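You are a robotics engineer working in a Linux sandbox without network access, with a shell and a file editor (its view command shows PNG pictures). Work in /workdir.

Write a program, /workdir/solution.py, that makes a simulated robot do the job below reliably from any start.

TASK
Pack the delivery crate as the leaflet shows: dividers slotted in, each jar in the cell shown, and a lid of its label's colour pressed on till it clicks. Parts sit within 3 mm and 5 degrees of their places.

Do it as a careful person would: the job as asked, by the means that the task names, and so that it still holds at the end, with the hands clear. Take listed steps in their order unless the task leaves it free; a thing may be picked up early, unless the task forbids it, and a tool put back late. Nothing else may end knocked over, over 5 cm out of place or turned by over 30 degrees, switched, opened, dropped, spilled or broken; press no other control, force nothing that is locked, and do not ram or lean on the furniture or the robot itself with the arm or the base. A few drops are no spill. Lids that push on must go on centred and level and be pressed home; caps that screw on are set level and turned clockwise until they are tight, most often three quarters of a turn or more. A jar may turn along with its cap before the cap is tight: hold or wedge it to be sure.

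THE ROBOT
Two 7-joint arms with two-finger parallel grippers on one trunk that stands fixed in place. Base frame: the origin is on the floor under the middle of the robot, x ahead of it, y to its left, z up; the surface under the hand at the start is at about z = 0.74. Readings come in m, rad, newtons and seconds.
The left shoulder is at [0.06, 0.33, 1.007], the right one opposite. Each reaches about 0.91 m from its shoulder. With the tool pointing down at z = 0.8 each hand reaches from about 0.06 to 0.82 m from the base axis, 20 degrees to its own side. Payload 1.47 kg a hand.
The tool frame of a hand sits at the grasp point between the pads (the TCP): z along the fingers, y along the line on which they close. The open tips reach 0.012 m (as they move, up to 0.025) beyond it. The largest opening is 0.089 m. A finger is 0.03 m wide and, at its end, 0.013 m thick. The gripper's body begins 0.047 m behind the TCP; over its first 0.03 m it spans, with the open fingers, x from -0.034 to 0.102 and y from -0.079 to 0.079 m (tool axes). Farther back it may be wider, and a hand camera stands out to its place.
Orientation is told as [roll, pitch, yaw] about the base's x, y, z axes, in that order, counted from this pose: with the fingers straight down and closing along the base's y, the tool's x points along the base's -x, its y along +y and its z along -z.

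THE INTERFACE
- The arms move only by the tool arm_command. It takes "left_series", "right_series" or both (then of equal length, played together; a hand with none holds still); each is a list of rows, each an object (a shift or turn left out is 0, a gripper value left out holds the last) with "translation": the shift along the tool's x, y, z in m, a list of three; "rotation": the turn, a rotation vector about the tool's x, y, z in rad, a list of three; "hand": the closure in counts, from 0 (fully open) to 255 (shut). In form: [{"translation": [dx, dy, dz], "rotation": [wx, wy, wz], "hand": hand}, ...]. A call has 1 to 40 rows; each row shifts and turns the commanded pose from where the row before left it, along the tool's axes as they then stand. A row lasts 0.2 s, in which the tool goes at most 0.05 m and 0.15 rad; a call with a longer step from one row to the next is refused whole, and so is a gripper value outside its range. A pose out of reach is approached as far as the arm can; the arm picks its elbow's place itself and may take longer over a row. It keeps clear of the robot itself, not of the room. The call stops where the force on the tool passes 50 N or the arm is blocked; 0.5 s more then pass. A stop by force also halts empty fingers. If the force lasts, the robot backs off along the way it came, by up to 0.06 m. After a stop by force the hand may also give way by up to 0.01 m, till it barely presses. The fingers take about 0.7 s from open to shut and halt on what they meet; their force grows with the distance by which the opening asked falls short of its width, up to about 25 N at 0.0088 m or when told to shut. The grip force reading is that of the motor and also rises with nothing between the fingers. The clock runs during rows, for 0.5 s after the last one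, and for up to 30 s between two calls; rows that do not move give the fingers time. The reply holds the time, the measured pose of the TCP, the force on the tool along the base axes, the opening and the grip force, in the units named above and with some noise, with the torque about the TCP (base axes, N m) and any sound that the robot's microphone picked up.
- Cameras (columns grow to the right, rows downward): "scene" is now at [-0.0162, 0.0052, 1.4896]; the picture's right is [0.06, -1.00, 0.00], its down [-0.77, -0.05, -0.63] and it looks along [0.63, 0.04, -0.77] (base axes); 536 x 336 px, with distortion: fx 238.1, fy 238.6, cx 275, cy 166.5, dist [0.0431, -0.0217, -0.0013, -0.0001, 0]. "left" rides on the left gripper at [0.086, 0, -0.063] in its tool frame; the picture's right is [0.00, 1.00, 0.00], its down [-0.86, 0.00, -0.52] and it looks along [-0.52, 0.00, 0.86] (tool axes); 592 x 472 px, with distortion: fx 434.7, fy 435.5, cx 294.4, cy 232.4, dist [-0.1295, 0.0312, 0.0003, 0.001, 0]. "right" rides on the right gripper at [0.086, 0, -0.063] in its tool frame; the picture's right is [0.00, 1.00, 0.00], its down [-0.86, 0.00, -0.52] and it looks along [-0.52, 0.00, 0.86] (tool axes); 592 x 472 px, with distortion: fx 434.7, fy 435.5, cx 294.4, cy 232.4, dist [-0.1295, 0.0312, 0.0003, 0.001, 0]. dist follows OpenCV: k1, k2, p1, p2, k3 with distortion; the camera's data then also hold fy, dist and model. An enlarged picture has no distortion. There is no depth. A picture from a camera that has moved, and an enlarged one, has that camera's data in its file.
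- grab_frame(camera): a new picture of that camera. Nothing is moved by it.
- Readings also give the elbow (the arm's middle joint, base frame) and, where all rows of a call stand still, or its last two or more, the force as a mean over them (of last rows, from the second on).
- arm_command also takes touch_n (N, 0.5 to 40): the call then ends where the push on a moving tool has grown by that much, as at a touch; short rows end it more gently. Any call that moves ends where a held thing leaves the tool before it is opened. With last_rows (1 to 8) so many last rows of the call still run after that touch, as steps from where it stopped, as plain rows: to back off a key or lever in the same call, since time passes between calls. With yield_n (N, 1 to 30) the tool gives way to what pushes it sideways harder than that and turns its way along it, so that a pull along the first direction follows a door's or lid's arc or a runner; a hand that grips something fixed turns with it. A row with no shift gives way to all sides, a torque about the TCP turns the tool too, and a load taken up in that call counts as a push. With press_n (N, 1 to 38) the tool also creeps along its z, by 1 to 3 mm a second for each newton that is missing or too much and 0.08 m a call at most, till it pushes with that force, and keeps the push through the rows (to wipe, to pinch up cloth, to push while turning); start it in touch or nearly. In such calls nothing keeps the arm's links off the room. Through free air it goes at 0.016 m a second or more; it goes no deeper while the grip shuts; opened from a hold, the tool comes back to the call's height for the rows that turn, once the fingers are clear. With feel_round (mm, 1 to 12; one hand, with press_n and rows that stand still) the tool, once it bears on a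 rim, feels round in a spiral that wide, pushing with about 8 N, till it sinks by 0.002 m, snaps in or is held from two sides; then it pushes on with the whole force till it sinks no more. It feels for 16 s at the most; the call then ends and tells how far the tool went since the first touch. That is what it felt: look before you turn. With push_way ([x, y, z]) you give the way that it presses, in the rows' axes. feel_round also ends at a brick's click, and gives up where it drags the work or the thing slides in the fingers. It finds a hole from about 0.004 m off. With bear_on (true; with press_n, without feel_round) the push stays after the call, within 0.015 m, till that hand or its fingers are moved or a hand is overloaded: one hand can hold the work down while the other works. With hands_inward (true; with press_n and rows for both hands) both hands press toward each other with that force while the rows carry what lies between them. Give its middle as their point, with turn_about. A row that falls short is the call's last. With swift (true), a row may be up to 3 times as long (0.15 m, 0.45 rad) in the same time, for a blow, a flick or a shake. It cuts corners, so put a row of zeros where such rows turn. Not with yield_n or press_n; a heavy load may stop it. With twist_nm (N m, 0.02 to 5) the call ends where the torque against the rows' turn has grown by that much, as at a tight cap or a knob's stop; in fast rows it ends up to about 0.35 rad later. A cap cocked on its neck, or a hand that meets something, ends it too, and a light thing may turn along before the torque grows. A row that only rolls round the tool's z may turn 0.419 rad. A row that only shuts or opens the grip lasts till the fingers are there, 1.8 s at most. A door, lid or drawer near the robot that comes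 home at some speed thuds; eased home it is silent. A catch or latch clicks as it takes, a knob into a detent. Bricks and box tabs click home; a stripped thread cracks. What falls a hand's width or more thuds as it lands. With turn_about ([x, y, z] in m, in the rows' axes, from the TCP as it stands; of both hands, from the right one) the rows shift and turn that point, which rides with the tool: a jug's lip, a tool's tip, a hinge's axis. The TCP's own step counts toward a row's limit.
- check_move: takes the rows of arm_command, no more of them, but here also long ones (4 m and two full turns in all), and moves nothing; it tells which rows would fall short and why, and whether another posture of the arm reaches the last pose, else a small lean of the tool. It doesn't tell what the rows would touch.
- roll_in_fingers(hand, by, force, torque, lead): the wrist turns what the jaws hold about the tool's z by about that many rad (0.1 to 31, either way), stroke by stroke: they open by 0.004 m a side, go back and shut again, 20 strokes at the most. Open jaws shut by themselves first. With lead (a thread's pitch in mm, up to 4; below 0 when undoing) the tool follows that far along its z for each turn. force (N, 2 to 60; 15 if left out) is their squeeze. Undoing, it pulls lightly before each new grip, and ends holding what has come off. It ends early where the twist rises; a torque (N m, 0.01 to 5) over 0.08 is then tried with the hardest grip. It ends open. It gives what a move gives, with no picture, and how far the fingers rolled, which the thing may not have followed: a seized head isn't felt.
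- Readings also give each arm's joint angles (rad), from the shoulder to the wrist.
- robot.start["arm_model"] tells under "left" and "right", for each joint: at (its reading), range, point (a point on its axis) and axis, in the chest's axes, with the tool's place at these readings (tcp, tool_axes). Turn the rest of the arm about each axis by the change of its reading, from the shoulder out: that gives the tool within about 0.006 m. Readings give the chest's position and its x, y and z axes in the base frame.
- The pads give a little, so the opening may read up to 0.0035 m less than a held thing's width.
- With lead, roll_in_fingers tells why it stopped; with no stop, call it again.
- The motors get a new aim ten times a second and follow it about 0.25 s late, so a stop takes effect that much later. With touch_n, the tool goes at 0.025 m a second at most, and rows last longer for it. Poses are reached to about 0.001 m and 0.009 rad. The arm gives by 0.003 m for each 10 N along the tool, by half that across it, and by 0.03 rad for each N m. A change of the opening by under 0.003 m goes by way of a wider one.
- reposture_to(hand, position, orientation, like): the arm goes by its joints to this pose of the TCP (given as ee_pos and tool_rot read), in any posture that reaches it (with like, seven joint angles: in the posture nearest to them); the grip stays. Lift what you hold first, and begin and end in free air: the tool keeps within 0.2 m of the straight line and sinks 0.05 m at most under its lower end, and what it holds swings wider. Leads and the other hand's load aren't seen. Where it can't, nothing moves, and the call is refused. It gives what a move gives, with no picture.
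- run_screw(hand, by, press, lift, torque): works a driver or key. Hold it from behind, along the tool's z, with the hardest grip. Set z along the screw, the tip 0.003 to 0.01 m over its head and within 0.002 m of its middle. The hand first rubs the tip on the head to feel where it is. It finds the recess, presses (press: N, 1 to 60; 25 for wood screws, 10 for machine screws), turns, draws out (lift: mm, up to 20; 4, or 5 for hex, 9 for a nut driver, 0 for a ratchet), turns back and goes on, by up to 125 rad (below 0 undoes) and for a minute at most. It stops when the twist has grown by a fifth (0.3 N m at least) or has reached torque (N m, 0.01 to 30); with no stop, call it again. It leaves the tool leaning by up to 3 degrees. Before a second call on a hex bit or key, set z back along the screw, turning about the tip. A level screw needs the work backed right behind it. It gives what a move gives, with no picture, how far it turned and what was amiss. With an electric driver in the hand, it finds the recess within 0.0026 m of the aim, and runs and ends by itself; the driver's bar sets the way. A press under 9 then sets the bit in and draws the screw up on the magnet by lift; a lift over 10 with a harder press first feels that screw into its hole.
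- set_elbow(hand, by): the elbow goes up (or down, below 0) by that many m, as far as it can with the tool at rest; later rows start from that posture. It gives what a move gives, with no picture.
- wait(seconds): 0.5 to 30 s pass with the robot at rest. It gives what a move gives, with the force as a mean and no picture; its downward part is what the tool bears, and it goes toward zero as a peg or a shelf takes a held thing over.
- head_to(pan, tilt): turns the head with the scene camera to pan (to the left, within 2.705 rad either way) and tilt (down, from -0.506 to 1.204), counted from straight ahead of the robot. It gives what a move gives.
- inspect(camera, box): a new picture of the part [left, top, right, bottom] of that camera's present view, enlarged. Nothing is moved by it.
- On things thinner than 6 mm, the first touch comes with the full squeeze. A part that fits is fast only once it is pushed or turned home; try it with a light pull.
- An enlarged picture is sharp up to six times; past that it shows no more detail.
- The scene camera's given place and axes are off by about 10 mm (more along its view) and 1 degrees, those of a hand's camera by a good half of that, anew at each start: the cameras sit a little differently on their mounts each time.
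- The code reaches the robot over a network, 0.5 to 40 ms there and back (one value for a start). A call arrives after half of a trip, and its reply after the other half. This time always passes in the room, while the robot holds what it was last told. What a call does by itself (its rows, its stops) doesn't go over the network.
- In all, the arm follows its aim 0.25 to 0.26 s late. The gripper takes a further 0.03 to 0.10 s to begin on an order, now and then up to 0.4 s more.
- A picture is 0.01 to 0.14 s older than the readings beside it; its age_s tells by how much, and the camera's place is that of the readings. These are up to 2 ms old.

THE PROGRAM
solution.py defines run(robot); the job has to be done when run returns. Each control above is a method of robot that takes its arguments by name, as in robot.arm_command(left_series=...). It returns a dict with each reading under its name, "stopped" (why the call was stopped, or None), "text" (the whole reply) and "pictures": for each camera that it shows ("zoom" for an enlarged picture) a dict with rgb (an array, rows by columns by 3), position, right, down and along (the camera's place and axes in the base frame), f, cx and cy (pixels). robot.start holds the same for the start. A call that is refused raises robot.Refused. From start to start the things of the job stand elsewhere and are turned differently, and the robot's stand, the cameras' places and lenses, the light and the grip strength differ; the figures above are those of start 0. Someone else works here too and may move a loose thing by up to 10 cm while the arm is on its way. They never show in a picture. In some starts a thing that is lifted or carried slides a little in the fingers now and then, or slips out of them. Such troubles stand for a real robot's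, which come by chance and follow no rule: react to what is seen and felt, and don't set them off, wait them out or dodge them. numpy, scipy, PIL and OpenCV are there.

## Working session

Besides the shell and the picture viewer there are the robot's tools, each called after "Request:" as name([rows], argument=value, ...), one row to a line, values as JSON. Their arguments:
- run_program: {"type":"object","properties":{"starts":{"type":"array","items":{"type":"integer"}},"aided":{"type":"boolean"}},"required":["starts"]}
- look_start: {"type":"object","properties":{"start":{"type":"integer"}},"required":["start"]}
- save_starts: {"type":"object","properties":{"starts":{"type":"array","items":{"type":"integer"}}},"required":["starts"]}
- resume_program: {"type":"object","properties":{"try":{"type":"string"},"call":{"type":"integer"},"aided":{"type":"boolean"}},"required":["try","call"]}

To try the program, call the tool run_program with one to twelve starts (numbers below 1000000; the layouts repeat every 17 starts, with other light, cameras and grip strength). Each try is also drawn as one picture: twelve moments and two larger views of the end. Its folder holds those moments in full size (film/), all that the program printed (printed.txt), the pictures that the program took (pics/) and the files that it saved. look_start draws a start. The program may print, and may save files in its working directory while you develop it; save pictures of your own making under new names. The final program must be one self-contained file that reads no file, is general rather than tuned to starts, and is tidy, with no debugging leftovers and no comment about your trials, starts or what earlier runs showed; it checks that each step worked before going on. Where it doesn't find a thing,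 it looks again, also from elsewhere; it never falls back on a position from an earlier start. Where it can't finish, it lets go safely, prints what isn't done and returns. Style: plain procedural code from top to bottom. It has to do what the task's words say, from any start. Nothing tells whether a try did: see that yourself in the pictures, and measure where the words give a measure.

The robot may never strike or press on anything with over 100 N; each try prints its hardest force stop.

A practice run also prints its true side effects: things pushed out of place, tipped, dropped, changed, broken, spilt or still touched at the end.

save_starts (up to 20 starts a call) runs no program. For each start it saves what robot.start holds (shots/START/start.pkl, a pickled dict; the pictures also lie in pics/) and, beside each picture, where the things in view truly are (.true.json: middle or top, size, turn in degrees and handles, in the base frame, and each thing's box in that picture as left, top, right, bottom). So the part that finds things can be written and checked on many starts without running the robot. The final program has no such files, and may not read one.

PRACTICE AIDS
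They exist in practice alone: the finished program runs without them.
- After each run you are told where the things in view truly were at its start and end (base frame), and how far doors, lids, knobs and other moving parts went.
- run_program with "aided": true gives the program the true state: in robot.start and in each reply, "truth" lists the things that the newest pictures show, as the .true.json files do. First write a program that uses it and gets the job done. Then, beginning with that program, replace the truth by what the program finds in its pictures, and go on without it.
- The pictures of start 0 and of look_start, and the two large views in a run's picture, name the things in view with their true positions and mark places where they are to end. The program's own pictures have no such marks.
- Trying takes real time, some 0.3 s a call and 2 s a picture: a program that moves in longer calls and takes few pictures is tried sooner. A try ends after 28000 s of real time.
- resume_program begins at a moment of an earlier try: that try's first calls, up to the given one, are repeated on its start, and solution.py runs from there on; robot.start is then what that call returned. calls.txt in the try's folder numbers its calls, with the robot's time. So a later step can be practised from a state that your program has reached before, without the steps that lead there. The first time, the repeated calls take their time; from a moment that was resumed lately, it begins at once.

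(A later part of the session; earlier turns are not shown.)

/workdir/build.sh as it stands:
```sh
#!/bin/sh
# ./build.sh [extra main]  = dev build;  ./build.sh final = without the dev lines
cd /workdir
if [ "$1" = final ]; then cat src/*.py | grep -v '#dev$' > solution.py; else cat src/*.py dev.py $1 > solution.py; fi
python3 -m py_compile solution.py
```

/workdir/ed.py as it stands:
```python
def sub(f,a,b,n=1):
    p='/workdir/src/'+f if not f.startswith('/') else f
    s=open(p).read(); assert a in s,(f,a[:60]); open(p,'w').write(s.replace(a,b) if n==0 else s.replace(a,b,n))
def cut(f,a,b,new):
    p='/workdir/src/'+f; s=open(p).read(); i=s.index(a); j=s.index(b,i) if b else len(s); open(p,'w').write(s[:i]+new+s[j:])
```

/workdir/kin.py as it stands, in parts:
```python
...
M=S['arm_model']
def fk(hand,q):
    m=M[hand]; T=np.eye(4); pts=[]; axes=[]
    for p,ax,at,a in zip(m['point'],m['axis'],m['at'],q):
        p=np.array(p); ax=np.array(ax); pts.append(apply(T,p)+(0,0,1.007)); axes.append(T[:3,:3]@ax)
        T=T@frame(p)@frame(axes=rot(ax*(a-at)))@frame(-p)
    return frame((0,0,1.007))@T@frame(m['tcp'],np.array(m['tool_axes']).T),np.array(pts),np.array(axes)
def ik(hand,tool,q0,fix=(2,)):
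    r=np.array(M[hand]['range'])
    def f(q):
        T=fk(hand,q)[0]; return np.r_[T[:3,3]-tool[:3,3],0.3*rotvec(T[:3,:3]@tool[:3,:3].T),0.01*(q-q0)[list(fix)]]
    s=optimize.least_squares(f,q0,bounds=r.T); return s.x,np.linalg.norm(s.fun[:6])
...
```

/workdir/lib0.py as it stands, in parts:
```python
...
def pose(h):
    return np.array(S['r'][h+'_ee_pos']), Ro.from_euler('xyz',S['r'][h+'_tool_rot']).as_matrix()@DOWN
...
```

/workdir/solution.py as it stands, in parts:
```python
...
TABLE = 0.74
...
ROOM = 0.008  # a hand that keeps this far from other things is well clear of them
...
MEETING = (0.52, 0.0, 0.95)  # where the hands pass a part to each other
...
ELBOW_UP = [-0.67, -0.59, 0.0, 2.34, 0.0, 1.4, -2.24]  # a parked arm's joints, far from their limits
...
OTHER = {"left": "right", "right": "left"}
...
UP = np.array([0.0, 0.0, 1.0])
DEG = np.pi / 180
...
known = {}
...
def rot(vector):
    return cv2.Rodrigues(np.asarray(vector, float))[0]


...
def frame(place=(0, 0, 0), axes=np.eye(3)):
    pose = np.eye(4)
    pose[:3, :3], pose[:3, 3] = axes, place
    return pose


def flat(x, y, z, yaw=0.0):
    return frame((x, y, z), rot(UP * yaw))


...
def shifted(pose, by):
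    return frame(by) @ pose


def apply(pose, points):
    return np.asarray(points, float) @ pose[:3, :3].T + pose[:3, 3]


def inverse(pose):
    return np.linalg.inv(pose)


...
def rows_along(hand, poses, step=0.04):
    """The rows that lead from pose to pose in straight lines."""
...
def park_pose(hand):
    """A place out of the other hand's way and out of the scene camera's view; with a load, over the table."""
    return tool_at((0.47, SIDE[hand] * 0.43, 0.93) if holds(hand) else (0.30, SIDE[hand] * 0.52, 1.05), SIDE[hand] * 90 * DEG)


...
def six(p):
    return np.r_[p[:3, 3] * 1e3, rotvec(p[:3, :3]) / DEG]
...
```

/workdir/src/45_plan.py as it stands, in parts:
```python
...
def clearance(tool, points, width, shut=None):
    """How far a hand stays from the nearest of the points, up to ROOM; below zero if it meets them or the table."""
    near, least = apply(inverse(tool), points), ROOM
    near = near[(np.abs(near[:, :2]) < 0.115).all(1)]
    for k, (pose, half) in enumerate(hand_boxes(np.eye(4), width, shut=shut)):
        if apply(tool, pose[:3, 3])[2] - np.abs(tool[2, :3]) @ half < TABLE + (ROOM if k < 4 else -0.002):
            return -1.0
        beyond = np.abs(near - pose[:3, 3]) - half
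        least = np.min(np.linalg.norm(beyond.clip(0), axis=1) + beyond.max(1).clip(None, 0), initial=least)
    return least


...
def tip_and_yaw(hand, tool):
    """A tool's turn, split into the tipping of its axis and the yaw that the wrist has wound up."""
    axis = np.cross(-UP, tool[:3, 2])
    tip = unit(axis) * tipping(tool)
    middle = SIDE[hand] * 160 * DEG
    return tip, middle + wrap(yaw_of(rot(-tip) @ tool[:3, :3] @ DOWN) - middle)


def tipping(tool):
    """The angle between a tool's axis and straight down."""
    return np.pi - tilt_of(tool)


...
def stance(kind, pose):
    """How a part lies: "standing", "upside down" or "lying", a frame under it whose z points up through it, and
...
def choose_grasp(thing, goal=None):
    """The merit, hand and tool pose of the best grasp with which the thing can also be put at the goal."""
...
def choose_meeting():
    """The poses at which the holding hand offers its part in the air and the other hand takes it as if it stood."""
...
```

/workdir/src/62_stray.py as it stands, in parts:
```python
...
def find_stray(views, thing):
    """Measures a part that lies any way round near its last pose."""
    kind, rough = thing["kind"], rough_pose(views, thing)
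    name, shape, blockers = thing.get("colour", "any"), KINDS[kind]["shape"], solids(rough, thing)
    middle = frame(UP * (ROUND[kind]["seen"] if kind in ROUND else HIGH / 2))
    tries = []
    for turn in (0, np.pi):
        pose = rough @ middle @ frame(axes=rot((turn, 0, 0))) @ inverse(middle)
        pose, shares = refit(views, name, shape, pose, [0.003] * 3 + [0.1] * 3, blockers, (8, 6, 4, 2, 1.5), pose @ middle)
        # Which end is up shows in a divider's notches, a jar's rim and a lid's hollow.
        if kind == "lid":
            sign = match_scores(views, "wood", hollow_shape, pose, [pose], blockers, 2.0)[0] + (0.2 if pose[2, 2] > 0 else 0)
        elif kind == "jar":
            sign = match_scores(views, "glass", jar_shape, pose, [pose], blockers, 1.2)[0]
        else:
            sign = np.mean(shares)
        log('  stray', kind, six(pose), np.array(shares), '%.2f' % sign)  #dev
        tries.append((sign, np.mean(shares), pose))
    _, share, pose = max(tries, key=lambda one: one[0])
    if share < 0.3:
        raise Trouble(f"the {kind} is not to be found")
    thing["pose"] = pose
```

View /workdir/tmp/a.png

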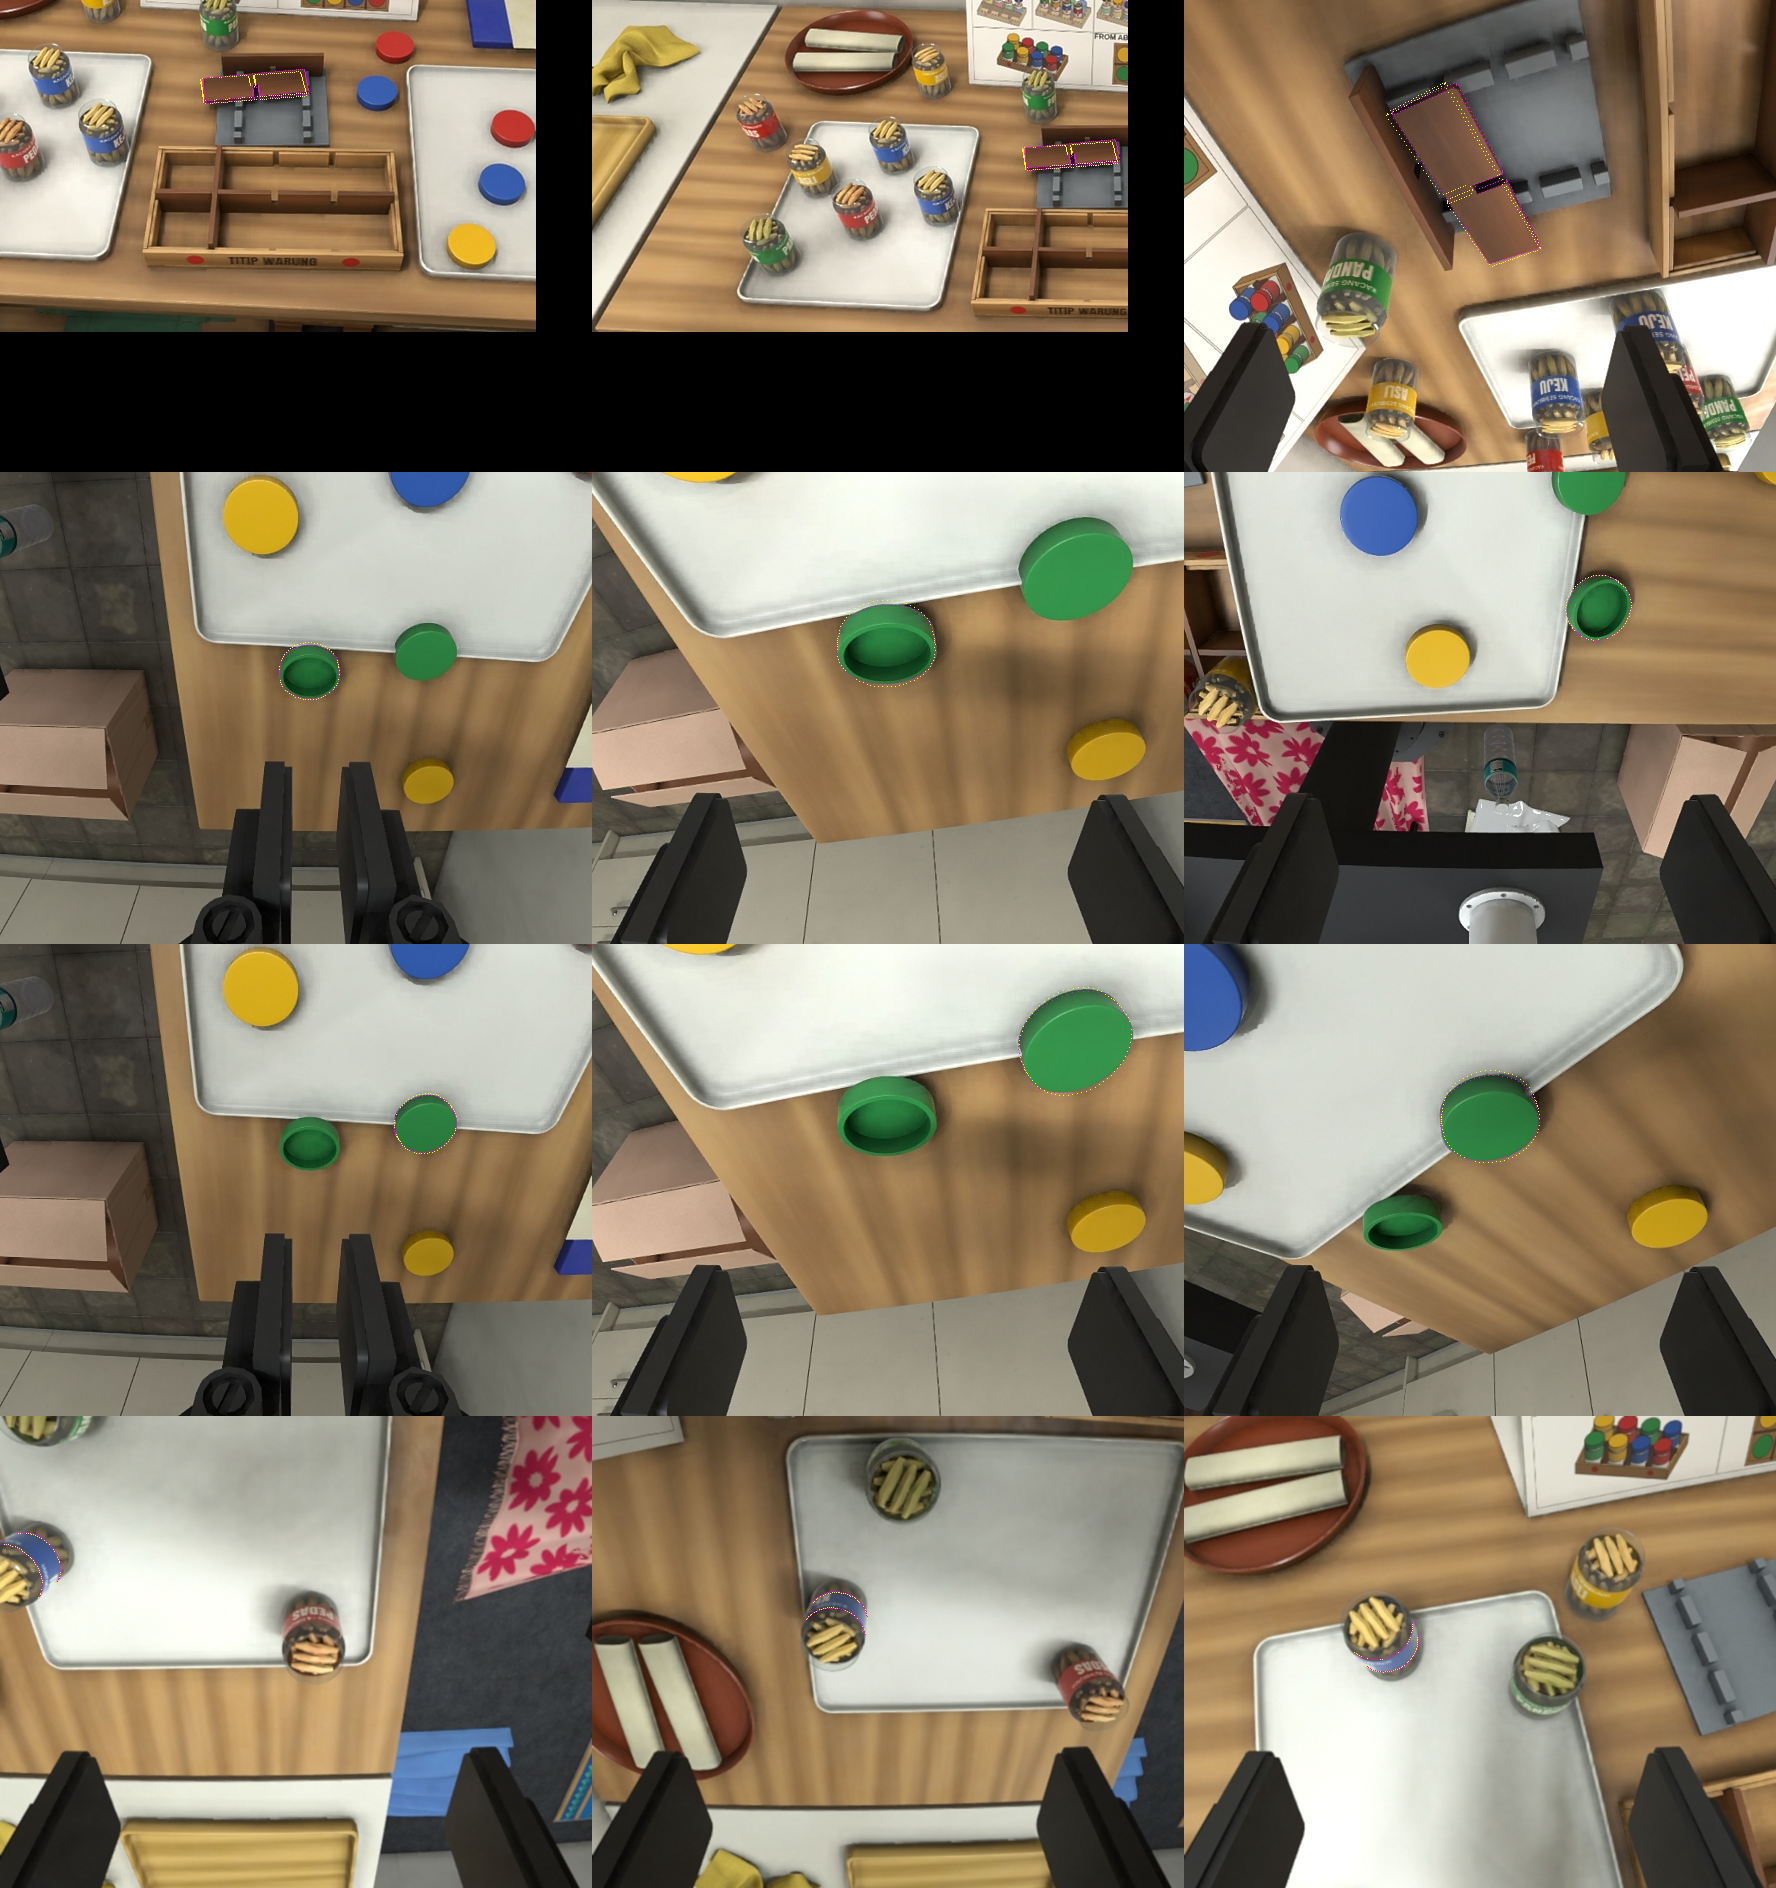

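```bash
cd /workdir && python3 - <<'E'
import sys; sys.path.insert(0,'/workdir')
from ed import *
sub('62_stray.py','(0.2 if pose[2, 2] > 0 else 0)','(0.35 if pose[2, 2] > 0 else 0)')
sub('45_plan.py','''        if apply(tool, pose[:3, 3])[2] - np.abs(tool[2, :3]) @ half < TABLE + (ROOM if k < 4 else -0.002):
            return -1.0
        beyond = np.abs(near - pose[:3, 3]) - half
''','''        # The finger tips come down gently and may graze what a part rests on.
        middle = pose[:3, 3] - UP * (0.002 if k >= 4 else 0)
        if apply(tool, middle)[2] - np.abs(tool[2, :3]) @ half < TABLE + (0 if k >= 4 else ROOM):
            return -1.0
        beyond = np.abs(near - middle) - half
''')
E
cat > chk.py <<'E'
import symtable,builtins,ast,sys
src=open('solution.py').read(); top=symtable.symtable(src,'s','exec'); G={s.get_name() for s in top.get_symbols() if s.is_assigned() or s.is_imported() or s.is_namespace()}
used=set()
def walk(t):
    for s in t.get_symbols():
        n=s.get_name()
        if s.is_referenced() and (s.is_global() or t is top):
            used.add(n)
            if n not in G and not hasattr(builtins,n): print('UNDEFINED',n,'in',t.get_name())
        if t is not top and t.get_type()=='function' and s.is_local() and n in G: print('shadows',n,'in',t.get_name())
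        if t is not top and s.is_local() and s.is_assigned() and not s.is_referenced() and n!='_' and not any(n in [x.get_name() for x in c.get_symbols()] for c in t.get_children()): print('unused local',n,t.get_name())
    for c in t.get_children(): walk(c)
walk(top); print('unused',sorted(G-used)); print('longest',max(map(len,src.split('\n'))),'lines',src.count('\n'))
E
./build.sh final; python3 chk.py
cat > t37.py <<'E'
from kin import *
crate={'kind':'crate','pose':flat(.5,0,TABLE,-np.pi/2)}
R=lambda *a:frame(axes=rot(np.array(a)*DEG))
def track(hand,q,a,b):
    rows=rows_along(hand,(a,b)); p=a; worst=9; r=np.array(M[hand]['range'])
    for row in rows:
        p=p@frame(row['translation'],rot(row['rotation'])); q,e=ik(hand,p,q.clip(r[:,0]+1e-3,r[:,1]-1e-3),fix=range(7)); worst=min(worst,(q-r[:,0]).min(),(r[:,1]-q).min())
    return q,e,worst
for kind,pose in(('short divider',flat(.6,.3,.743,1)@R(90,0,0)),('short divider',flat(.6,-.3,.743,1)@R(-90,0,0)),('long divider',flat(.6,.3,.743,.2)@R(90,0,0)),('short divider',flat(.6,.3,.782,1)@R(180,0,0)),('jar',flat(.6,.3,.766,1)@R(90,0,0)),('jar',flat(.6,-.3,.766,2)@R(90,0,0)),('jar',flat(.6,.3,.818,1)@R(180,0,0)),('lid',flat(.6,-.3,.754,1)@R(180,0,0)),('lid',flat(.6,-.3,.7675,1)@R(90,0,0))):
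    t={'kind':kind,'pose':pose}; known.update(things=[crate,t],felt=[],held=None)
    m,h,tool=choose_grasp(t); 
    if h is None: print(kind,'no grasp'); continue
    known['held']={'hand':h,'thing':t,'hold':inverse(tool)@pose,'width':stance(kind,pose)[2][1]}
    t0=time.time(); a,b=choose_meeting(); print(kind,stance(kind,pose)[0],h,six(tool)[:3],'%.1fs'%(time.time()-t0))
    if a is None: print('  NO MEETING'); continue
    held=None; known['held'],held=None,known['held']
    for hand,x in((h,a),(OTHER[h],b)):
        q=np.array(ELBOW_UP); p0=park_pose(hand)
        if hand==h: q,_,_=track(hand,q,p0,shifted(tool,UP*.11)); p0=shifted(tool,UP*.11)
        q,e,w=track(hand,q,p0,x)
        print('  ',hand,six(x)[:3],'z',x[:3,2],'x',x[:3,0],'tip %.0f yaw %.0f'%(tipping(x)/DEG,tip_and_yaw(hand,x)[1]/DEG),q,'err %.4f margin %.2f'%(e,w),'elbow',fk(hand,q)[1][3])
E
python3 t37.py
```

```text
shadows z in flat
shadows z in level_grid
shadows hand in make_view
shadows hand in tool_in
shadows z in on_level
unused local g hand_boxes
shadows hand in hands_in
shadows move in fit
unused local grid around
unused local low divider_pieces
unused local high divider_pieces
shadows side in divider_shape
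unused local side divider_shape
unused local s divider_shape
unused local x divider_shape
unused local way divider_shape
unused local bottom divider_shape
unused local top divider_shape
shadows z in divider_shape
shadows z in arc
unused local facing band_shape
unused local half band_shape
shadows z in band_shape
shadows z in best_overlay
shadows hand in find_tray
shadows side in round_scores
shadows z in find_round
shadows z in rim_points
shadows z in round_points
shadows hand in tip_and_yaw
shadows hand in stretch
shadows hand in best_tool
shadows rise in best_tool
shadows z in stance
shadows hand in choose_grasp
shadows hand in choose_placing
unused local hold choose_placing
unused local facing choose_meeting
unused local roll choose_meeting
shadows hand in genexpr
shadows hand in viewpoint
shadows hand in choose_viewpoint
shadows hand in tool_of
shadows hand in rows_along
shadows hand in rows_by
shadows hand in take_reading
shadows hand in holds
shadows hand in play
shadows hand in move
shadows hand in reposture
shadows hand in settle
shadows hand in feel_to
shadows hand in lower
shadows z in lower
shadows hand in lift
shadows hand in set_opening
shadows side in look
shadows hand in park_pose
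shadows hand in travel
shadows hand in park
shadows z in refit_held
unused local least note_round
unused local score note_round
unused local grid skin_of
unused local ring skin_of
unused local deep skin_of
shadows z in skin_of
shadows hand in side_zoom
shadows hand in look_from
shadows hand in measure_crate
shadows hand in read_leaflet
shadows hand in survey
shadows hand in examine
shadows hand in scrutinise
unused local yaw scrutinise
shadows hand in close_on
shadows hand in grip
unused local top drag
shadows hand in drag
shadows hand in genexpr
shadows hand in pick
shadows hand in grasp_for
shadows hand in let_go
shadows hand in set_down
shadows hand in set_aside
unused local inner set_aside
shadows hand in hand_over
shadows hand in slot_in
shadows hand in stand_in
shadows hand in press_on
shadows hand in confirm
shadows hand in back_off
unused local row leaflet_steps
unused local name leaflet_steps
shadows hand in withdraw
shadows hand in run
unused ['rim_points', 'run']
longest 144 lines 1900
short divider lying left [592.28 249.1  764.9 ] 0.2s
   left [516.19  15.49 999.34] z [-0.65 -0.71 -0.27] x [-0.39 -0.    0.92] tip 74 yaw 31 [-0.33  0.88  0.83  1.36  0.59  1.63 -2.27] err 0.0000 margin 0.78 elbow [0.31 0.37 1.17]
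   right [547.06 -15.56 925.53] z [-0.65  0.71 -0.27] x [-0.39 -0.    0.92] tip 74 yaw -31 [-0.1   1.    0.51  1.16  0.7   1.72 -2.41] err 0.0003 margin 0.64 elbow [ 0.33 -0.33  1.13]
short divider lying right [ 556.93 -328.2   764.9 ] 0.2s
   right [505.03 -21.26 994.86] z [-0.61  0.71 -0.36] x [ 0.6   0.12 -0.79] tip 69 yaw -197 [-0.22  0.68  0.59  1.48  0.73  1.63  0.48] err 0.0001 margin 1.14 elbow [ 0.28 -0.35  1.21]
   left [554.96  21.45 932.71] z [-0.61 -0.71 -0.36] x [-0.5   0.    0.86] tip 69 yaw 27 [-0.11  0.93  0.49  1.2   0.67  1.66 -2.5 ] err 0.0003 margin 0.56 elbow [0.32 0.33 1.15]
long divider lying left [489.5  256.17 764.9 ] 0.2s
   left [401.98  15.49 949.78] z [ 0.09 -0.71 -0.7 ] x [0.99 0.   0.13] tip 46 yaw 177 [-0.32 -0.33  0.83  2.5   1.37  0.85 -0.49] err 0.0002 margin 0.66 elbow [0.01 0.27 1.3 ]
   right [518.12 -14.14 964.02] z [ 0.09  0.71 -0.7 ] x [ 0.99 -0.    0.13] tip 46 yaw -177 [-0.37  0.12  0.82  2.15  0.98  0.69 -0.35] err 0.0002 margin 0.76 elbow [ 0.14 -0.32  1.29]
short divider upside down left [574.61 260.45 783.  ] 0.1s
   left [555.69  22.   980.59] z [ 0. -1. -0.] x [ 0.76 -0.    0.65] tip 90 yaw 139 [-0.49  0.55  0.73  2.01  1.46  1.2  -1.58] err 0.0000 margin 1.14 elbow [0.24 0.39 1.24]
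   right [494.94 -22.   928.52] z [ 0.  1. -0.] x [0.76 0.   0.65] tip 90 yaw -139 [-0.22  0.45  0.41  2.21  1.62  1.35 -1.78] err 0.0001 margin 0.71 elbow [ 0.23 -0.35  1.25]
jar lying left [619.35 287.57 768.3 ] 0.4s
   left [521.29  12.94 940.4 ] z [ 0.09 -0.71 -0.7 ] x [-0.09 -0.71  0.7 ] tip 46 yaw 87 [-0.72  0.34  1.24  2.18  0.74  0.5  -1.8 ] err 0.0003 margin 0.98 elbow [0.18 0.37 1.28]
   right [517.07 -21.99 971.8 ] z [ 0.09  0.71 -0.7 ] x [ 0.09 -0.71 -0.7 ] tip 46 yaw -267 [-0.72  0.14  1.16  2.16  0.92  0.69  1.26] err 0.0003 margin 0.78 elbow [ 0.14 -0.33  1.29]
jar lying right [ 620.91 -290.43  768.3 ] 0.7s
   right [521.24 -12.94 940.39] z [ 0.09  0.71 -0.7 ] x [-0.09  0.71  0.7 ] tip 45 yaw -87 [-0.76  0.38  1.28  2.19  0.67  0.48 -1.76] err 0.0002 margin 0.97 elbow [ 0.18 -0.38  1.27]
   left [517.19  21.99 971.81] z [ 0.09 -0.71 -0.7 ] x [ 0.09  0.71 -0.7 ] tip 45 yaw 267 [-0.71  0.14  1.16  2.16  0.91  0.69  1.27] err 0.0003 margin 0.78 elbow [0.14 0.33 1.29]
jar upside down left [600.  300.  810.1] 3.3s
   left [520.   31.1 950. ] z [-0. -1. -0.] x [0.76 0.   0.65] tip 90 yaw 139 [-0.67  0.61  0.9   2.14  1.41  1.11 -1.68] err 0.0001 margin 1.02 elbow [0.24 0.42 1.23]
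   right [520.  -31.1 950. ] z [-0.  1. -0.] x [0.67 0.   0.74] tip 90 yaw -132 [-0.23  0.44  0.39  2.14  1.58  1.36 -1.83] err 0.0001 margin 0.78 elbow [ 0.23 -0.35  1.25]
lid upside down right [ 600.  -300.   763.5] 1.0s
   right [519.24 -16.25 952.76] z [ 0.05  0.98 -0.17] x [0.92 0.02 0.39] tip 80 yaw -160 [-0.66  0.48  0.97  2.18  1.45  0.95 -1.29] err 0.0001 margin 0.98 elbow [ 0.21 -0.39  1.25]
   left [521.1   19.91 945.98] z [ 0.05 -0.98 -0.17] x [ 0.26  0.17 -0.95] tip 80 yaw 257 [-0.41  0.39  0.66  2.17  1.53  1.09  0.39] err 0.0001 margin 0.75 elbow [0.21 0.36 1.26]
lid lying right [ 605.89 -303.78  768.  ] 0.3s
  NO MEETING
```

```bash
cd /workdir && ls && wc -l src/*.py dev.py
```

```text
__pycache__
build.sh
chk.py
dev.py
ds.py
ds2.py
ds3.py
ed.py
kin.py
lg.sh
lib0.py
lo.py
main.py
main_div1.py
main_lid.py
main_old2.py
main_x.py
mont.py
off.py
pics
runs
sh2.py
shots
show.py
solution.py
src
start0
t1.py
t10.py
t11.py
t12.py
t13.py
t14.py
t15.py
t16.py
t17.py
t18.py
t19.py
t2.py
t20.py
t21.py
t22.py
t23.py
t24.py
t25.py
t26.py
t27.py
t28.py
t29.py
t3.py
t30.py
t31.py
t32.py
t33.py
t34.py
t35.py
t36.py
t37.py
t4.py
t5.py
t6.py
t7.py
t8.py
t9.py
tmp
  135 src/10_base.py
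  133 src/20_pictures.py
  129 src/30_fit.py
  132 src/35_shapes.py
  199 src/40_find.py
  232 src/45_plan.py
  167 src/50_motion.py
  154 src/60_track.py
  103 src/62_stray.py
  145 src/65_survey.py
  186 src/70_take.py
  107 src/75_put.py
  132 src/80_run.py
   37 dev.py
 1991 total
```

```bash
cd /workdir && cat src/10_base.py src/20_pictures.py src/30_fit.py
```

```text
"""Pack the delivery crate as its leaflet shows: dividers, then row by row the jars and their lids."""
import functools
import itertools

import cv2
import numpy as np
from scipy import ndimage, optimize, spatial
from scipy.spatial.transform import Rotation

# Sizes in metres. Every part has its origin in the middle of its foot, x along its length and z up.
TABLE = 0.74
TRAY_L, TRAY_W, TRAY_H, TRAY_FLOOR = 0.33, 0.27, 0.014, 0.004
CRATE_L, CRATE_W, CRATE_H, CRATE_FLOOR = 0.292, 0.152, 0.038, 0.008
WALL, LINER, LINER_H, SLOT, PITCH = 0.005, 0.004, 0.036, 0.0076, 0.070
LONG, SHORT, THICK, HIGH, NOTCH = 0.280, 0.140, 0.006, 0.042, 0.0215
RACK_FLOOR, RACK_PITCH, RAIL_ASIDE, RAIL_H = 0.006, 0.036, 0.045, 0.014
JAR_R, JAR_H, BAND_LOW, BAND_HIGH, RIM_R, RIM_Z = 0.026, 0.078, 0.0305, 0.0605, 0.0226, 0.0762
LID_R, LID_H, LID_SEAT = 0.0275, 0.014, 0.067
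LEAFLET_W, LEAFLET_H, LEAFLET_LEAN = 0.42, 0.297, 0.51
PLAN_ASIDE, PLAN_UP, PLAN_PITCH = 0.101, 0.042, 0.032

RISE = 0.11  # at this height over the table a thing is clear of the tops of all others
ROOM = 0.008  # a hand that keeps this far from other things is well clear of them
ON_TABLE = [0.003, 0.003, 1e-5, 1e-5, 1e-5, 0.02]  # how freely a fit may shift and turn a thing that stands on the table
WIDE_OPEN = 0.089
MEETING = (0.52, 0.0, 0.95)  # where the hands pass a part to each other
CAMERA_AT, CAMERA_TIP = np.array([0.0862, 0.0, -0.063]), 0.5431  # a hand camera's place in its tool frame
ELBOW_UP = [-0.67, -0.59, 0.0, 2.34, 0.0, 1.4, -2.24]  # a parked arm's joints, far from their limits

COLOURS = ("red", "yellow", "green", "blue")
DIVIDERS = ("long divider", "short divider")
SIDE = {"left": 1.0, "right": -1.0}
SHOULDER = {hand: np.array([0.06, side * 0.33, 1.007]) for hand, side in SIDE.items()}
OTHER = {"left": "right", "right": "left"}
DOWN = np.diag([-1.0, 1.0, -1.0])
UP = np.array([0.0, 0.0, 1.0])
DEG = np.pi / 180

# What the program knows: the last readings, the cameras' mounting errors and the things' poses.
known = {}


class Trouble(Exception):
    """A step did not work out."""


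# ---------------------------------------------------------------- poses

def rot(vector):
    return cv2.Rodrigues(np.asarray(vector, float))[0]


def rotvec(matrix):
    return Rotation.from_matrix(matrix).as_rotvec()


def frame(place=(0, 0, 0), axes=np.eye(3)):
    pose = np.eye(4)
    pose[:3, :3], pose[:3, 3] = axes, place
    return pose


def flat(x, y, z, yaw=0.0):
    return frame((x, y, z), rot(UP * yaw))


def nudge(six):
    return frame(six[:3], rot(six[3:6]))


def shifted(pose, by):
    return frame(by) @ pose


def apply(pose, points):
    return np.asarray(points, float) @ pose[:3, :3].T + pose[:3, 3]


def inverse(pose):
    return np.linalg.inv(pose)


def yaw_of(pose):
    return np.arctan2(pose[1, 0], pose[0, 0])


def tilt_of(pose):
    return np.arccos(np.clip(pose[2, 2], -1, 1))


def wrap(angle, period=2 * np.pi):
    return (angle + period / 2) % period - period / 2


def heading(angle):
    return np.array([np.cos(angle), np.sin(angle), 0.0])


def unit(vectors):
    return vectors / np.maximum(np.linalg.norm(vectors, axis=-1, keepdims=True), 1e-12)


def upright(pose):
    return flat(*pose[:3, 3], yaw_of(pose))


def level_grid(low, high, cell, z):
    """The points of a level grid between two corners, by row and column."""
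    return np.stack(np.meshgrid(np.arange(low[0], high[0], cell), np.arange(low[1], high[1], cell), [z]), -1)[:, :, 0]


def apart(a, b):
    """The level distance between two poses."""
    return np.linalg.norm(a[:2, 3] - b[:2, 3])


def box(pose, low, high):
    """A box between two corners given in a pose's axes, as its middle's pose and half sizes."""
    low, high = np.array(low, float), np.array(high, float)
    return pose @ frame((low + high) / 2), np.abs(high - low) / 2


def beam(a, b, half):
    """A square box from one point to another."""
    along = unit(b - a)
    aside = unit(np.cross(along, (0.01, 0.02, 1)))
    return frame((a + b) / 2, np.c_[along, aside, np.cross(along, aside)]), np.array([np.linalg.norm(b - a) / 2 + half, half, half])


def points_in(boxes, step):
    """Points that fill the boxes to their corners."""
    grids = [np.meshgrid(*[np.linspace(-h, h, int(2 * h / step) + 2) for h in half]) for _, half in boxes]
    return np.vstack([apply(pose, np.reshape(grid, (3, -1)).T) for (pose, _), grid in zip(boxes, grids)])


# ---------------------------------------------------------------- pictures

def make_view(picture, camera, reading):
    """A picture with its camera's data and the hands' poses at that moment."""
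    u, _, vt = np.linalg.svd(np.array([picture["right"], picture["down"], picture["along"]]).T)
    view = {"camera": camera, "pose": frame(picture["position"], u @ vt),
            "rgb": cv2.GaussianBlur((picture["rgb"].astype(np.float32) / 255) ** 2, (0, 0), 0.7),
            "focal": np.array([picture["f"], picture.get("fy", picture["f"])]),
            "centre": np.array([picture["cx"], picture["cy"]]),
            "dist": np.array(picture.get("dist", np.zeros(5)), float),
            "tools": {hand: tool_in(reading, hand) for hand in SIDE},
            "widths": {hand: reading[hand + "_width"] for hand in SIDE},
            "elbows": {hand: np.array(reading[hand + "_elbow"]) for hand in SIDE}}
    if camera in SIDE:
        # A hand camera's data are finer than the tool's readings, and tell those readings' offset.
        tool = view["pose"] @ inverse(frame(CAMERA_AT, rot((0, -CAMERA_TIP, 0)) @ rot(UP * np.pi / 2)))
        read = view["tools"][camera]
        known["offset"][camera] += 0.3 * np.r_[tool[:3, 3] - read[:3, 3], rotvec(tool[:3, :3] @ read[:3, :3].T)]
        view["tools"][camera] = tool
    return view


def tool_in(reading, hand):
    offset = known["offset"][hand]
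    axes = rot(offset[3:]) @ Rotation.from_euler("xyz", reading[hand + "_tool_rot"]).as_matrix() @ DOWN
    return frame(reading[hand + "_ee_pos"] + offset[:3], axes)


def eye_of(view, mount=None):
    """The camera's pose, with its mounting error taken out."""
    return view["pose"] @ nudge(known["mount"][view["camera"]] if mount is None else mount)


def project(view, points, eye=None):
    q = apply(inverse(eye_of(view) if eye is None else eye), points)
    depth = np.maximum(q[..., 2], 1e-4)
    x, y = q[..., 0] / depth, q[..., 1] / depth
    k1, k2, p1, p2, _ = view["dist"]
    r = np.minimum(x * x + y * y, 2.0)
    gain = 1 + k1 * r + k2 * r * r
    bent = np.stack([x * gain + 2 * p1 * x * y + p2 * (r + 2 * x * x),
                     y * gain + 2 * p2 * x * y + p1 * (r + 2 * y * y)], -1)
    return bent * view["focal"] + view["centre"]


def on_level(view, pixels, z):
    """Where the pixels' rays meet the level z."""
    lens = np.array([[view["focal"][0], 0, view["centre"][0]], [0, view["focal"][1], view["centre"][1]], [0, 0, 1]])
    plain = cv2.undistortPoints(np.asarray(pixels, float).reshape(-1, 1, 2), lens, view["dist"]).reshape(-1, 2)
    eye = eye_of(view)
    rays = np.c_[plain, np.ones(len(plain))] @ eye[:3, :3].T
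    return eye[:3, 3] + rays * ((z - eye[2, 3]) / np.minimum(rays[:, 2], -1e-3))[:, None]


def in_picture(view, pixels, margin=3):
    rows, columns = view["rgb"].shape[:2]
    return ((pixels > margin) & (pixels < np.array([columns, rows]) - 1 - margin)).all(-1)


def sample(image, pixels):
    """The image's values at pixels given as an array of any shape."""
    spots = [pixels[..., 1], pixels[..., 0]]
    if image.ndim == 2:
        return ndimage.map_coordinates(image, spots, order=1, mode="nearest")
    return np.stack([sample(image[..., k], pixels) for k in range(image.shape[2])], -1)


def hidden(points, eye, boxes):
    """Which points lie behind one of the boxes, seen from the eye's place."""
    behind = np.zeros(len(points), bool)
    for pose, half in boxes:
        start = apply(inverse(pose), points)
        way = apply(inverse(pose), eye) - start
        way[np.abs(way) < 1e-9] = 1e-9
        a, b = (-half - start) / way, (half - start) / way
        behind |= np.maximum(np.minimum(a, b).max(1), 0) < np.minimum(np.maximum(a, b).min(1), 1)
    return behind


def finger_reach(width):
    """How far the finger tips stand beyond the TCP at an opening."""
    return np.interp(width, [0, 0.025, 0.05, 0.07, 0.089], [0.025, 0.025, 0.0225, 0.0185, 0.012])


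def hand_boxes(tool, width, grow=0.0, shut=None):
    """Body, camera, wrist, plug, fingers and knuckles of a hand, with the room that they sweep in shutting to a width."""
    shut = width if shut is None else shut
    tip, g = finger_reach(shut), np.full(3, grow)
    parts = [((-0.038, -0.079, -0.15), (0.038, 0.079, -0.047)), ((0.03, -0.045, -0.11), (0.105, 0.045, -0.047)),
             ((-0.055, -0.055, -0.29), (0.055, 0.055, -0.15)), ((-0.062, -0.03, -0.16), (-0.03, 0.03, -0.1))]
    for s in (-1, 1):
        parts.append(((-0.015, s * shut / 2, tip - 0.04), (0.015, s * (width / 2 + 0.013), tip)))
        parts.append(((-0.018, s * shut / 2, -0.06), (0.018, s * (width / 2 + 0.034), tip - 0.04)))
    return [box(tool, np.minimum(a, b) - g, np.maximum(a, b) + g) for a, b in parts]


def hands_in(view):
    """The boxes of the hands and arms that may cover something in a view."""
    boxes = []
    for hand in SIDE:
        tool, elbow = view["tools"][hand], view["elbows"][hand]
        parts = hand_boxes(tool, view["widths"][hand], 0.0015)
        arm = [beam(SHOULDER[hand], elbow, 0.07), beam(elbow, apply(tool, (0, 0, -0.27)), 0.06)]
        boxes += parts[4:] if hand == view["camera"] else parts + arm
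    return boxes


def channel(view, name):
    """An image in which the named kind of thing stands out. Its brightness is linear where edges must be exact."""
    if name not in view:
        light = view["rgb"].sum(-1) + 0.01
        r, g, b = np.moveaxis(np.sqrt(view["rgb"]), -1, 0)
        if name == "light":
            image = cv2.GaussianBlur(light, (0, 0), 3)
        elif name == "wood":
            image = 0.5 * light
        elif name == "any":
            image = view["rgb"] * np.array([0.8, 1.0, 1.4], np.float32)
        elif name == "glass":
            levels = np.log(view["rgb"] + 0.006)
            image = 0.15 * levels.mean(-1) - 0.3 * levels.std(-1)
        elif name == "board":
            image = np.clip(np.minimum(r - g - 1.1 * (g - b), 3.5 * (g - b) - (r - g)) / (r + g + b + 0.08) * 14, 0, 1)
        elif name.endswith(" tint"):
            image = {"red": r - g - 0.8 * np.abs(g - b), "yellow": np.minimum(g, r) - b - 0.5 * (r - g).clip(0),
                     "green": g - np.maximum(r, b), "blue": b - np.maximum(r, g)}[name.split()[0]] / (r + g + b + 0.08)
        else:
            image = {"red": 1.12 * r - g - 0.8 * np.abs(g - b), "yellow": 1.12 * np.minimum(g, r) - b - 0.5 * (r - g).clip(0),
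                     "green": 1.12 * g - np.maximum(r, b), "blue": 1.12 * b - np.maximum(r, g)}[name] / np.sqrt(np.median(light))
        view[name] = image
    return view[name]


# ---------------------------------------------------------------- fitting shapes to the edges in pictures
# A shape gives, for an eye's place in its own axes, the edge points that it shows, their
# tangents and the way into the face that they bound.

def line(a, b, inward, step=0.004, trim=0.001):
    a, b = np.array(a, float), np.array(b, float)
    length = np.linalg.norm(b - a)
    count = max(1, int(length / step))
    along = trim + (np.arange(count) + 0.5) / count * (length - 2 * trim)
    return np.c_[a + np.outer(along, unit(b - a)), np.tile(unit(b - a), (count, 1)), np.tile(inward, (count, 1))]


def edge_points(view, shape, pose, eye, blockers):
    """The shape's edge points that the view shows, with their pixels and inward normals."""
    edges = shape(apply(inverse(pose), eye[:3, 3]))
    points = apply(pose, edges[:, :3])
    pixels = project(view, points, eye)
    keep = in_picture(view, pixels)
    keep[keep] = ~hidden(points[keep], eye[:3, 3], hands_in(view) + list(blockers))
    edges, pixels = edges[keep], pixels[keep]
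    along = project(view, apply(pose, edges[:, :3] + 1e-4 * edges[:, 3:6]), eye) - pixels
    inward = project(view, apply(pose, edges[:, :3] + 1e-4 * edges[:, 6:9]), eye) - pixels
    normals = unit(along)[:, ::-1] * [1, -1]
    normals *= np.where((normals * inward).sum(1) < 0, -1, 1)[:, None]
    return edges[:, :3], pixels, normals


def rise(image, pixels, normals, gap):
    """How much the image rises along the normals; of an image with several layers, how much it changes."""
    change = sample(image, pixels + gap * normals) - sample(image, pixels - gap * normals)
    return change if image.ndim == 2 else np.linalg.norm(change, axis=-1)


def full_rise(view, name, pixels):
    """The rise that makes a clear edge at these pixels."""
    return 0.15 * sample(channel(view, "light"), pixels) if name in ("wood", "any") else np.full(pixels.shape[:-1], 0.05)


def nearest_edges(view, name, pixels, normals, reach):
    """For each point, the offset along its normal to the best edge within reach, and how clear that edge is."""
    offsets = np.arange(-reach - 1, reach + 1.01, 0.5)
    spots = pixels[:, None] + offsets[:, None] * normals[:, None]
    across = normals[:, None, ::-1] * [1, -1]
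    profile = sum(rise(channel(view, name), spots + k * across, normals[:, None], 0.7) for k in (-1, 0, 1)) / 3
    peak = (profile[:, 1:-1] >= profile[:, :-2]) & (profile[:, 1:-1] > profile[:, 2:])
    merit = np.where(peak, profile[:, 1:-1], 0) * np.exp(-0.5 * (offsets[1:-1] / (0.7 * reach)) ** 2)
    best, rows = merit.argmax(1) + 1, np.arange(len(pixels))
    a, b, c = profile[rows, best - 1], profile[rows, best], profile[rows, best + 1]
    fine = np.clip(0.5 * (a - c) / np.minimum(a - 2 * b + c, -1e-9), -0.5, 0.5)
    clear = np.clip(3 * b / full_rise(view, name, pixels) - 0.2, 0, 1)
    return offsets[best] + 0.5 * fine, np.where(merit.max(1) > 0, clear, 0)


def fit(sights, spread, reaches=(4, 2, 1.5), start=None):
    """Finds the numbers that lay shapes on the pictures' edges.

    A sight is (view, channel name, shape, place, blockers); place(numbers) gives the shape's and
    the camera's pose. spread tells how far from zero each number may be expected. Returns the
    numbers and, for each sight, the share of its points that lie on an edge.
    """
    spread = np.array(spread, float)
    x = np.zeros(len(spread)) if start is None else np.array(start, float)
    for reach in reaches:
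        found = []
        for view, name, shape, place, blockers in sights:
            points, pixels, normals = edge_points(view, shape, *place(x), blockers)
            offsets, clear = nearest_edges(view, name, pixels, normals, reach)
            found.append((points, pixels + offsets[:, None] * normals, normals, clear))

        def misses(numbers):
            parts = []
            for (view, _, _, place, _), (points, goals, normals, _) in zip(sights, found):
                pose, eye = place(numbers)
                parts.append(((project(view, apply(pose, points), eye) - goals) * normals).sum(1))
            return np.concatenate(parts)

        strength = np.concatenate([entry[3] for entry in found])
        miss = misses(x)
        change = np.array([(misses(x + step) - miss) / 1e-3 for step in np.diag(spread * 1e-3)]).T
        move = np.zeros(len(x))
        for scale in np.geomspace(reach, max(0.4, reach / 4), 6):
            weight = strength / (1 + ((miss + change @ move) / scale) ** 2) / 2
            move = np.linalg.solve(change.T @ (change * weight[:, None]) + np.eye(len(x)),
                                   -change.T @ (weight * miss) - x / spread)
        x = x + move * spread
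    good = (np.abs(misses(x)) < 1.0) & (strength > 0.1)
    ends = np.cumsum([len(entry[0]) for entry in found])[:-1]
    return x, [part.sum() / max(len(part), 12) for part in np.split(good, ends)]


def match_scores(views, name, shape, pose, candidates, blockers=(), gap=1.5):
    """For poses near a given one, how much the shape's edges stand out in the views, from 0 to 1."""
    candidates, total, count = np.array(candidates), 0, 0
    for view in views:
        eye = eye_of(view)
        points, _, normals = edge_points(view, shape, pose, eye, blockers)
        every = len(points) // 120 + 1
        points, normals = points[::every], normals[::every]
        pixels = project(view, np.einsum("kij,nj->kni", candidates[:, :3, :3], points) + candidates[:, None, :3, 3], eye)
        clear = np.tanh(rise(channel(view, name), pixels, normals, gap) / full_rise(view, name, pixels) / 1.5)
        total, count = total + (clear * in_picture(view, pixels)).sum(1), count + len(points)
    return total / max(count, 12)


def best_match(views, name, shape, pose, candidates, blockers=(), gap=1.5):
    """Of a pose and others near it, the one whose edges stand out most in the views."""
    candidates = [pose] + list(candidates)
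    return candidates[match_scores(views, name, shape, pose, candidates, blockers, gap).argmax()]


def around(pose, far, step, turns=(0,)):
    """Poses on a level grid around a pose."""
    grid = np.arange(-far, far + step / 2, step)
    turned = [pose @ flat(0, 0, 0, turn) for turn in turns]
    return [shifted(one, (x, y, 0)) for one in turned for x in grid for y in grid]


def refit(views, name, shape, pose, spread, blockers=(), reaches=(4, 2, 1.5), about=None):
    """A thing's pose fitted to the views, and each view's share of edge points.

    The spread is meant in the thing's own axes, or in those of the pose given as about.
    """
    about = pose if about is None else about
    eyes, within = [eye_of(view) for view in views], inverse(about) @ pose
    x, shares = fit([(view, name, shape, lambda x, eye=eye: (about @ nudge(x) @ within, eye), blockers)
                     for view, eye in zip(views, eyes)], spread, reaches)
    return about @ nudge(x) @ within, shares
```

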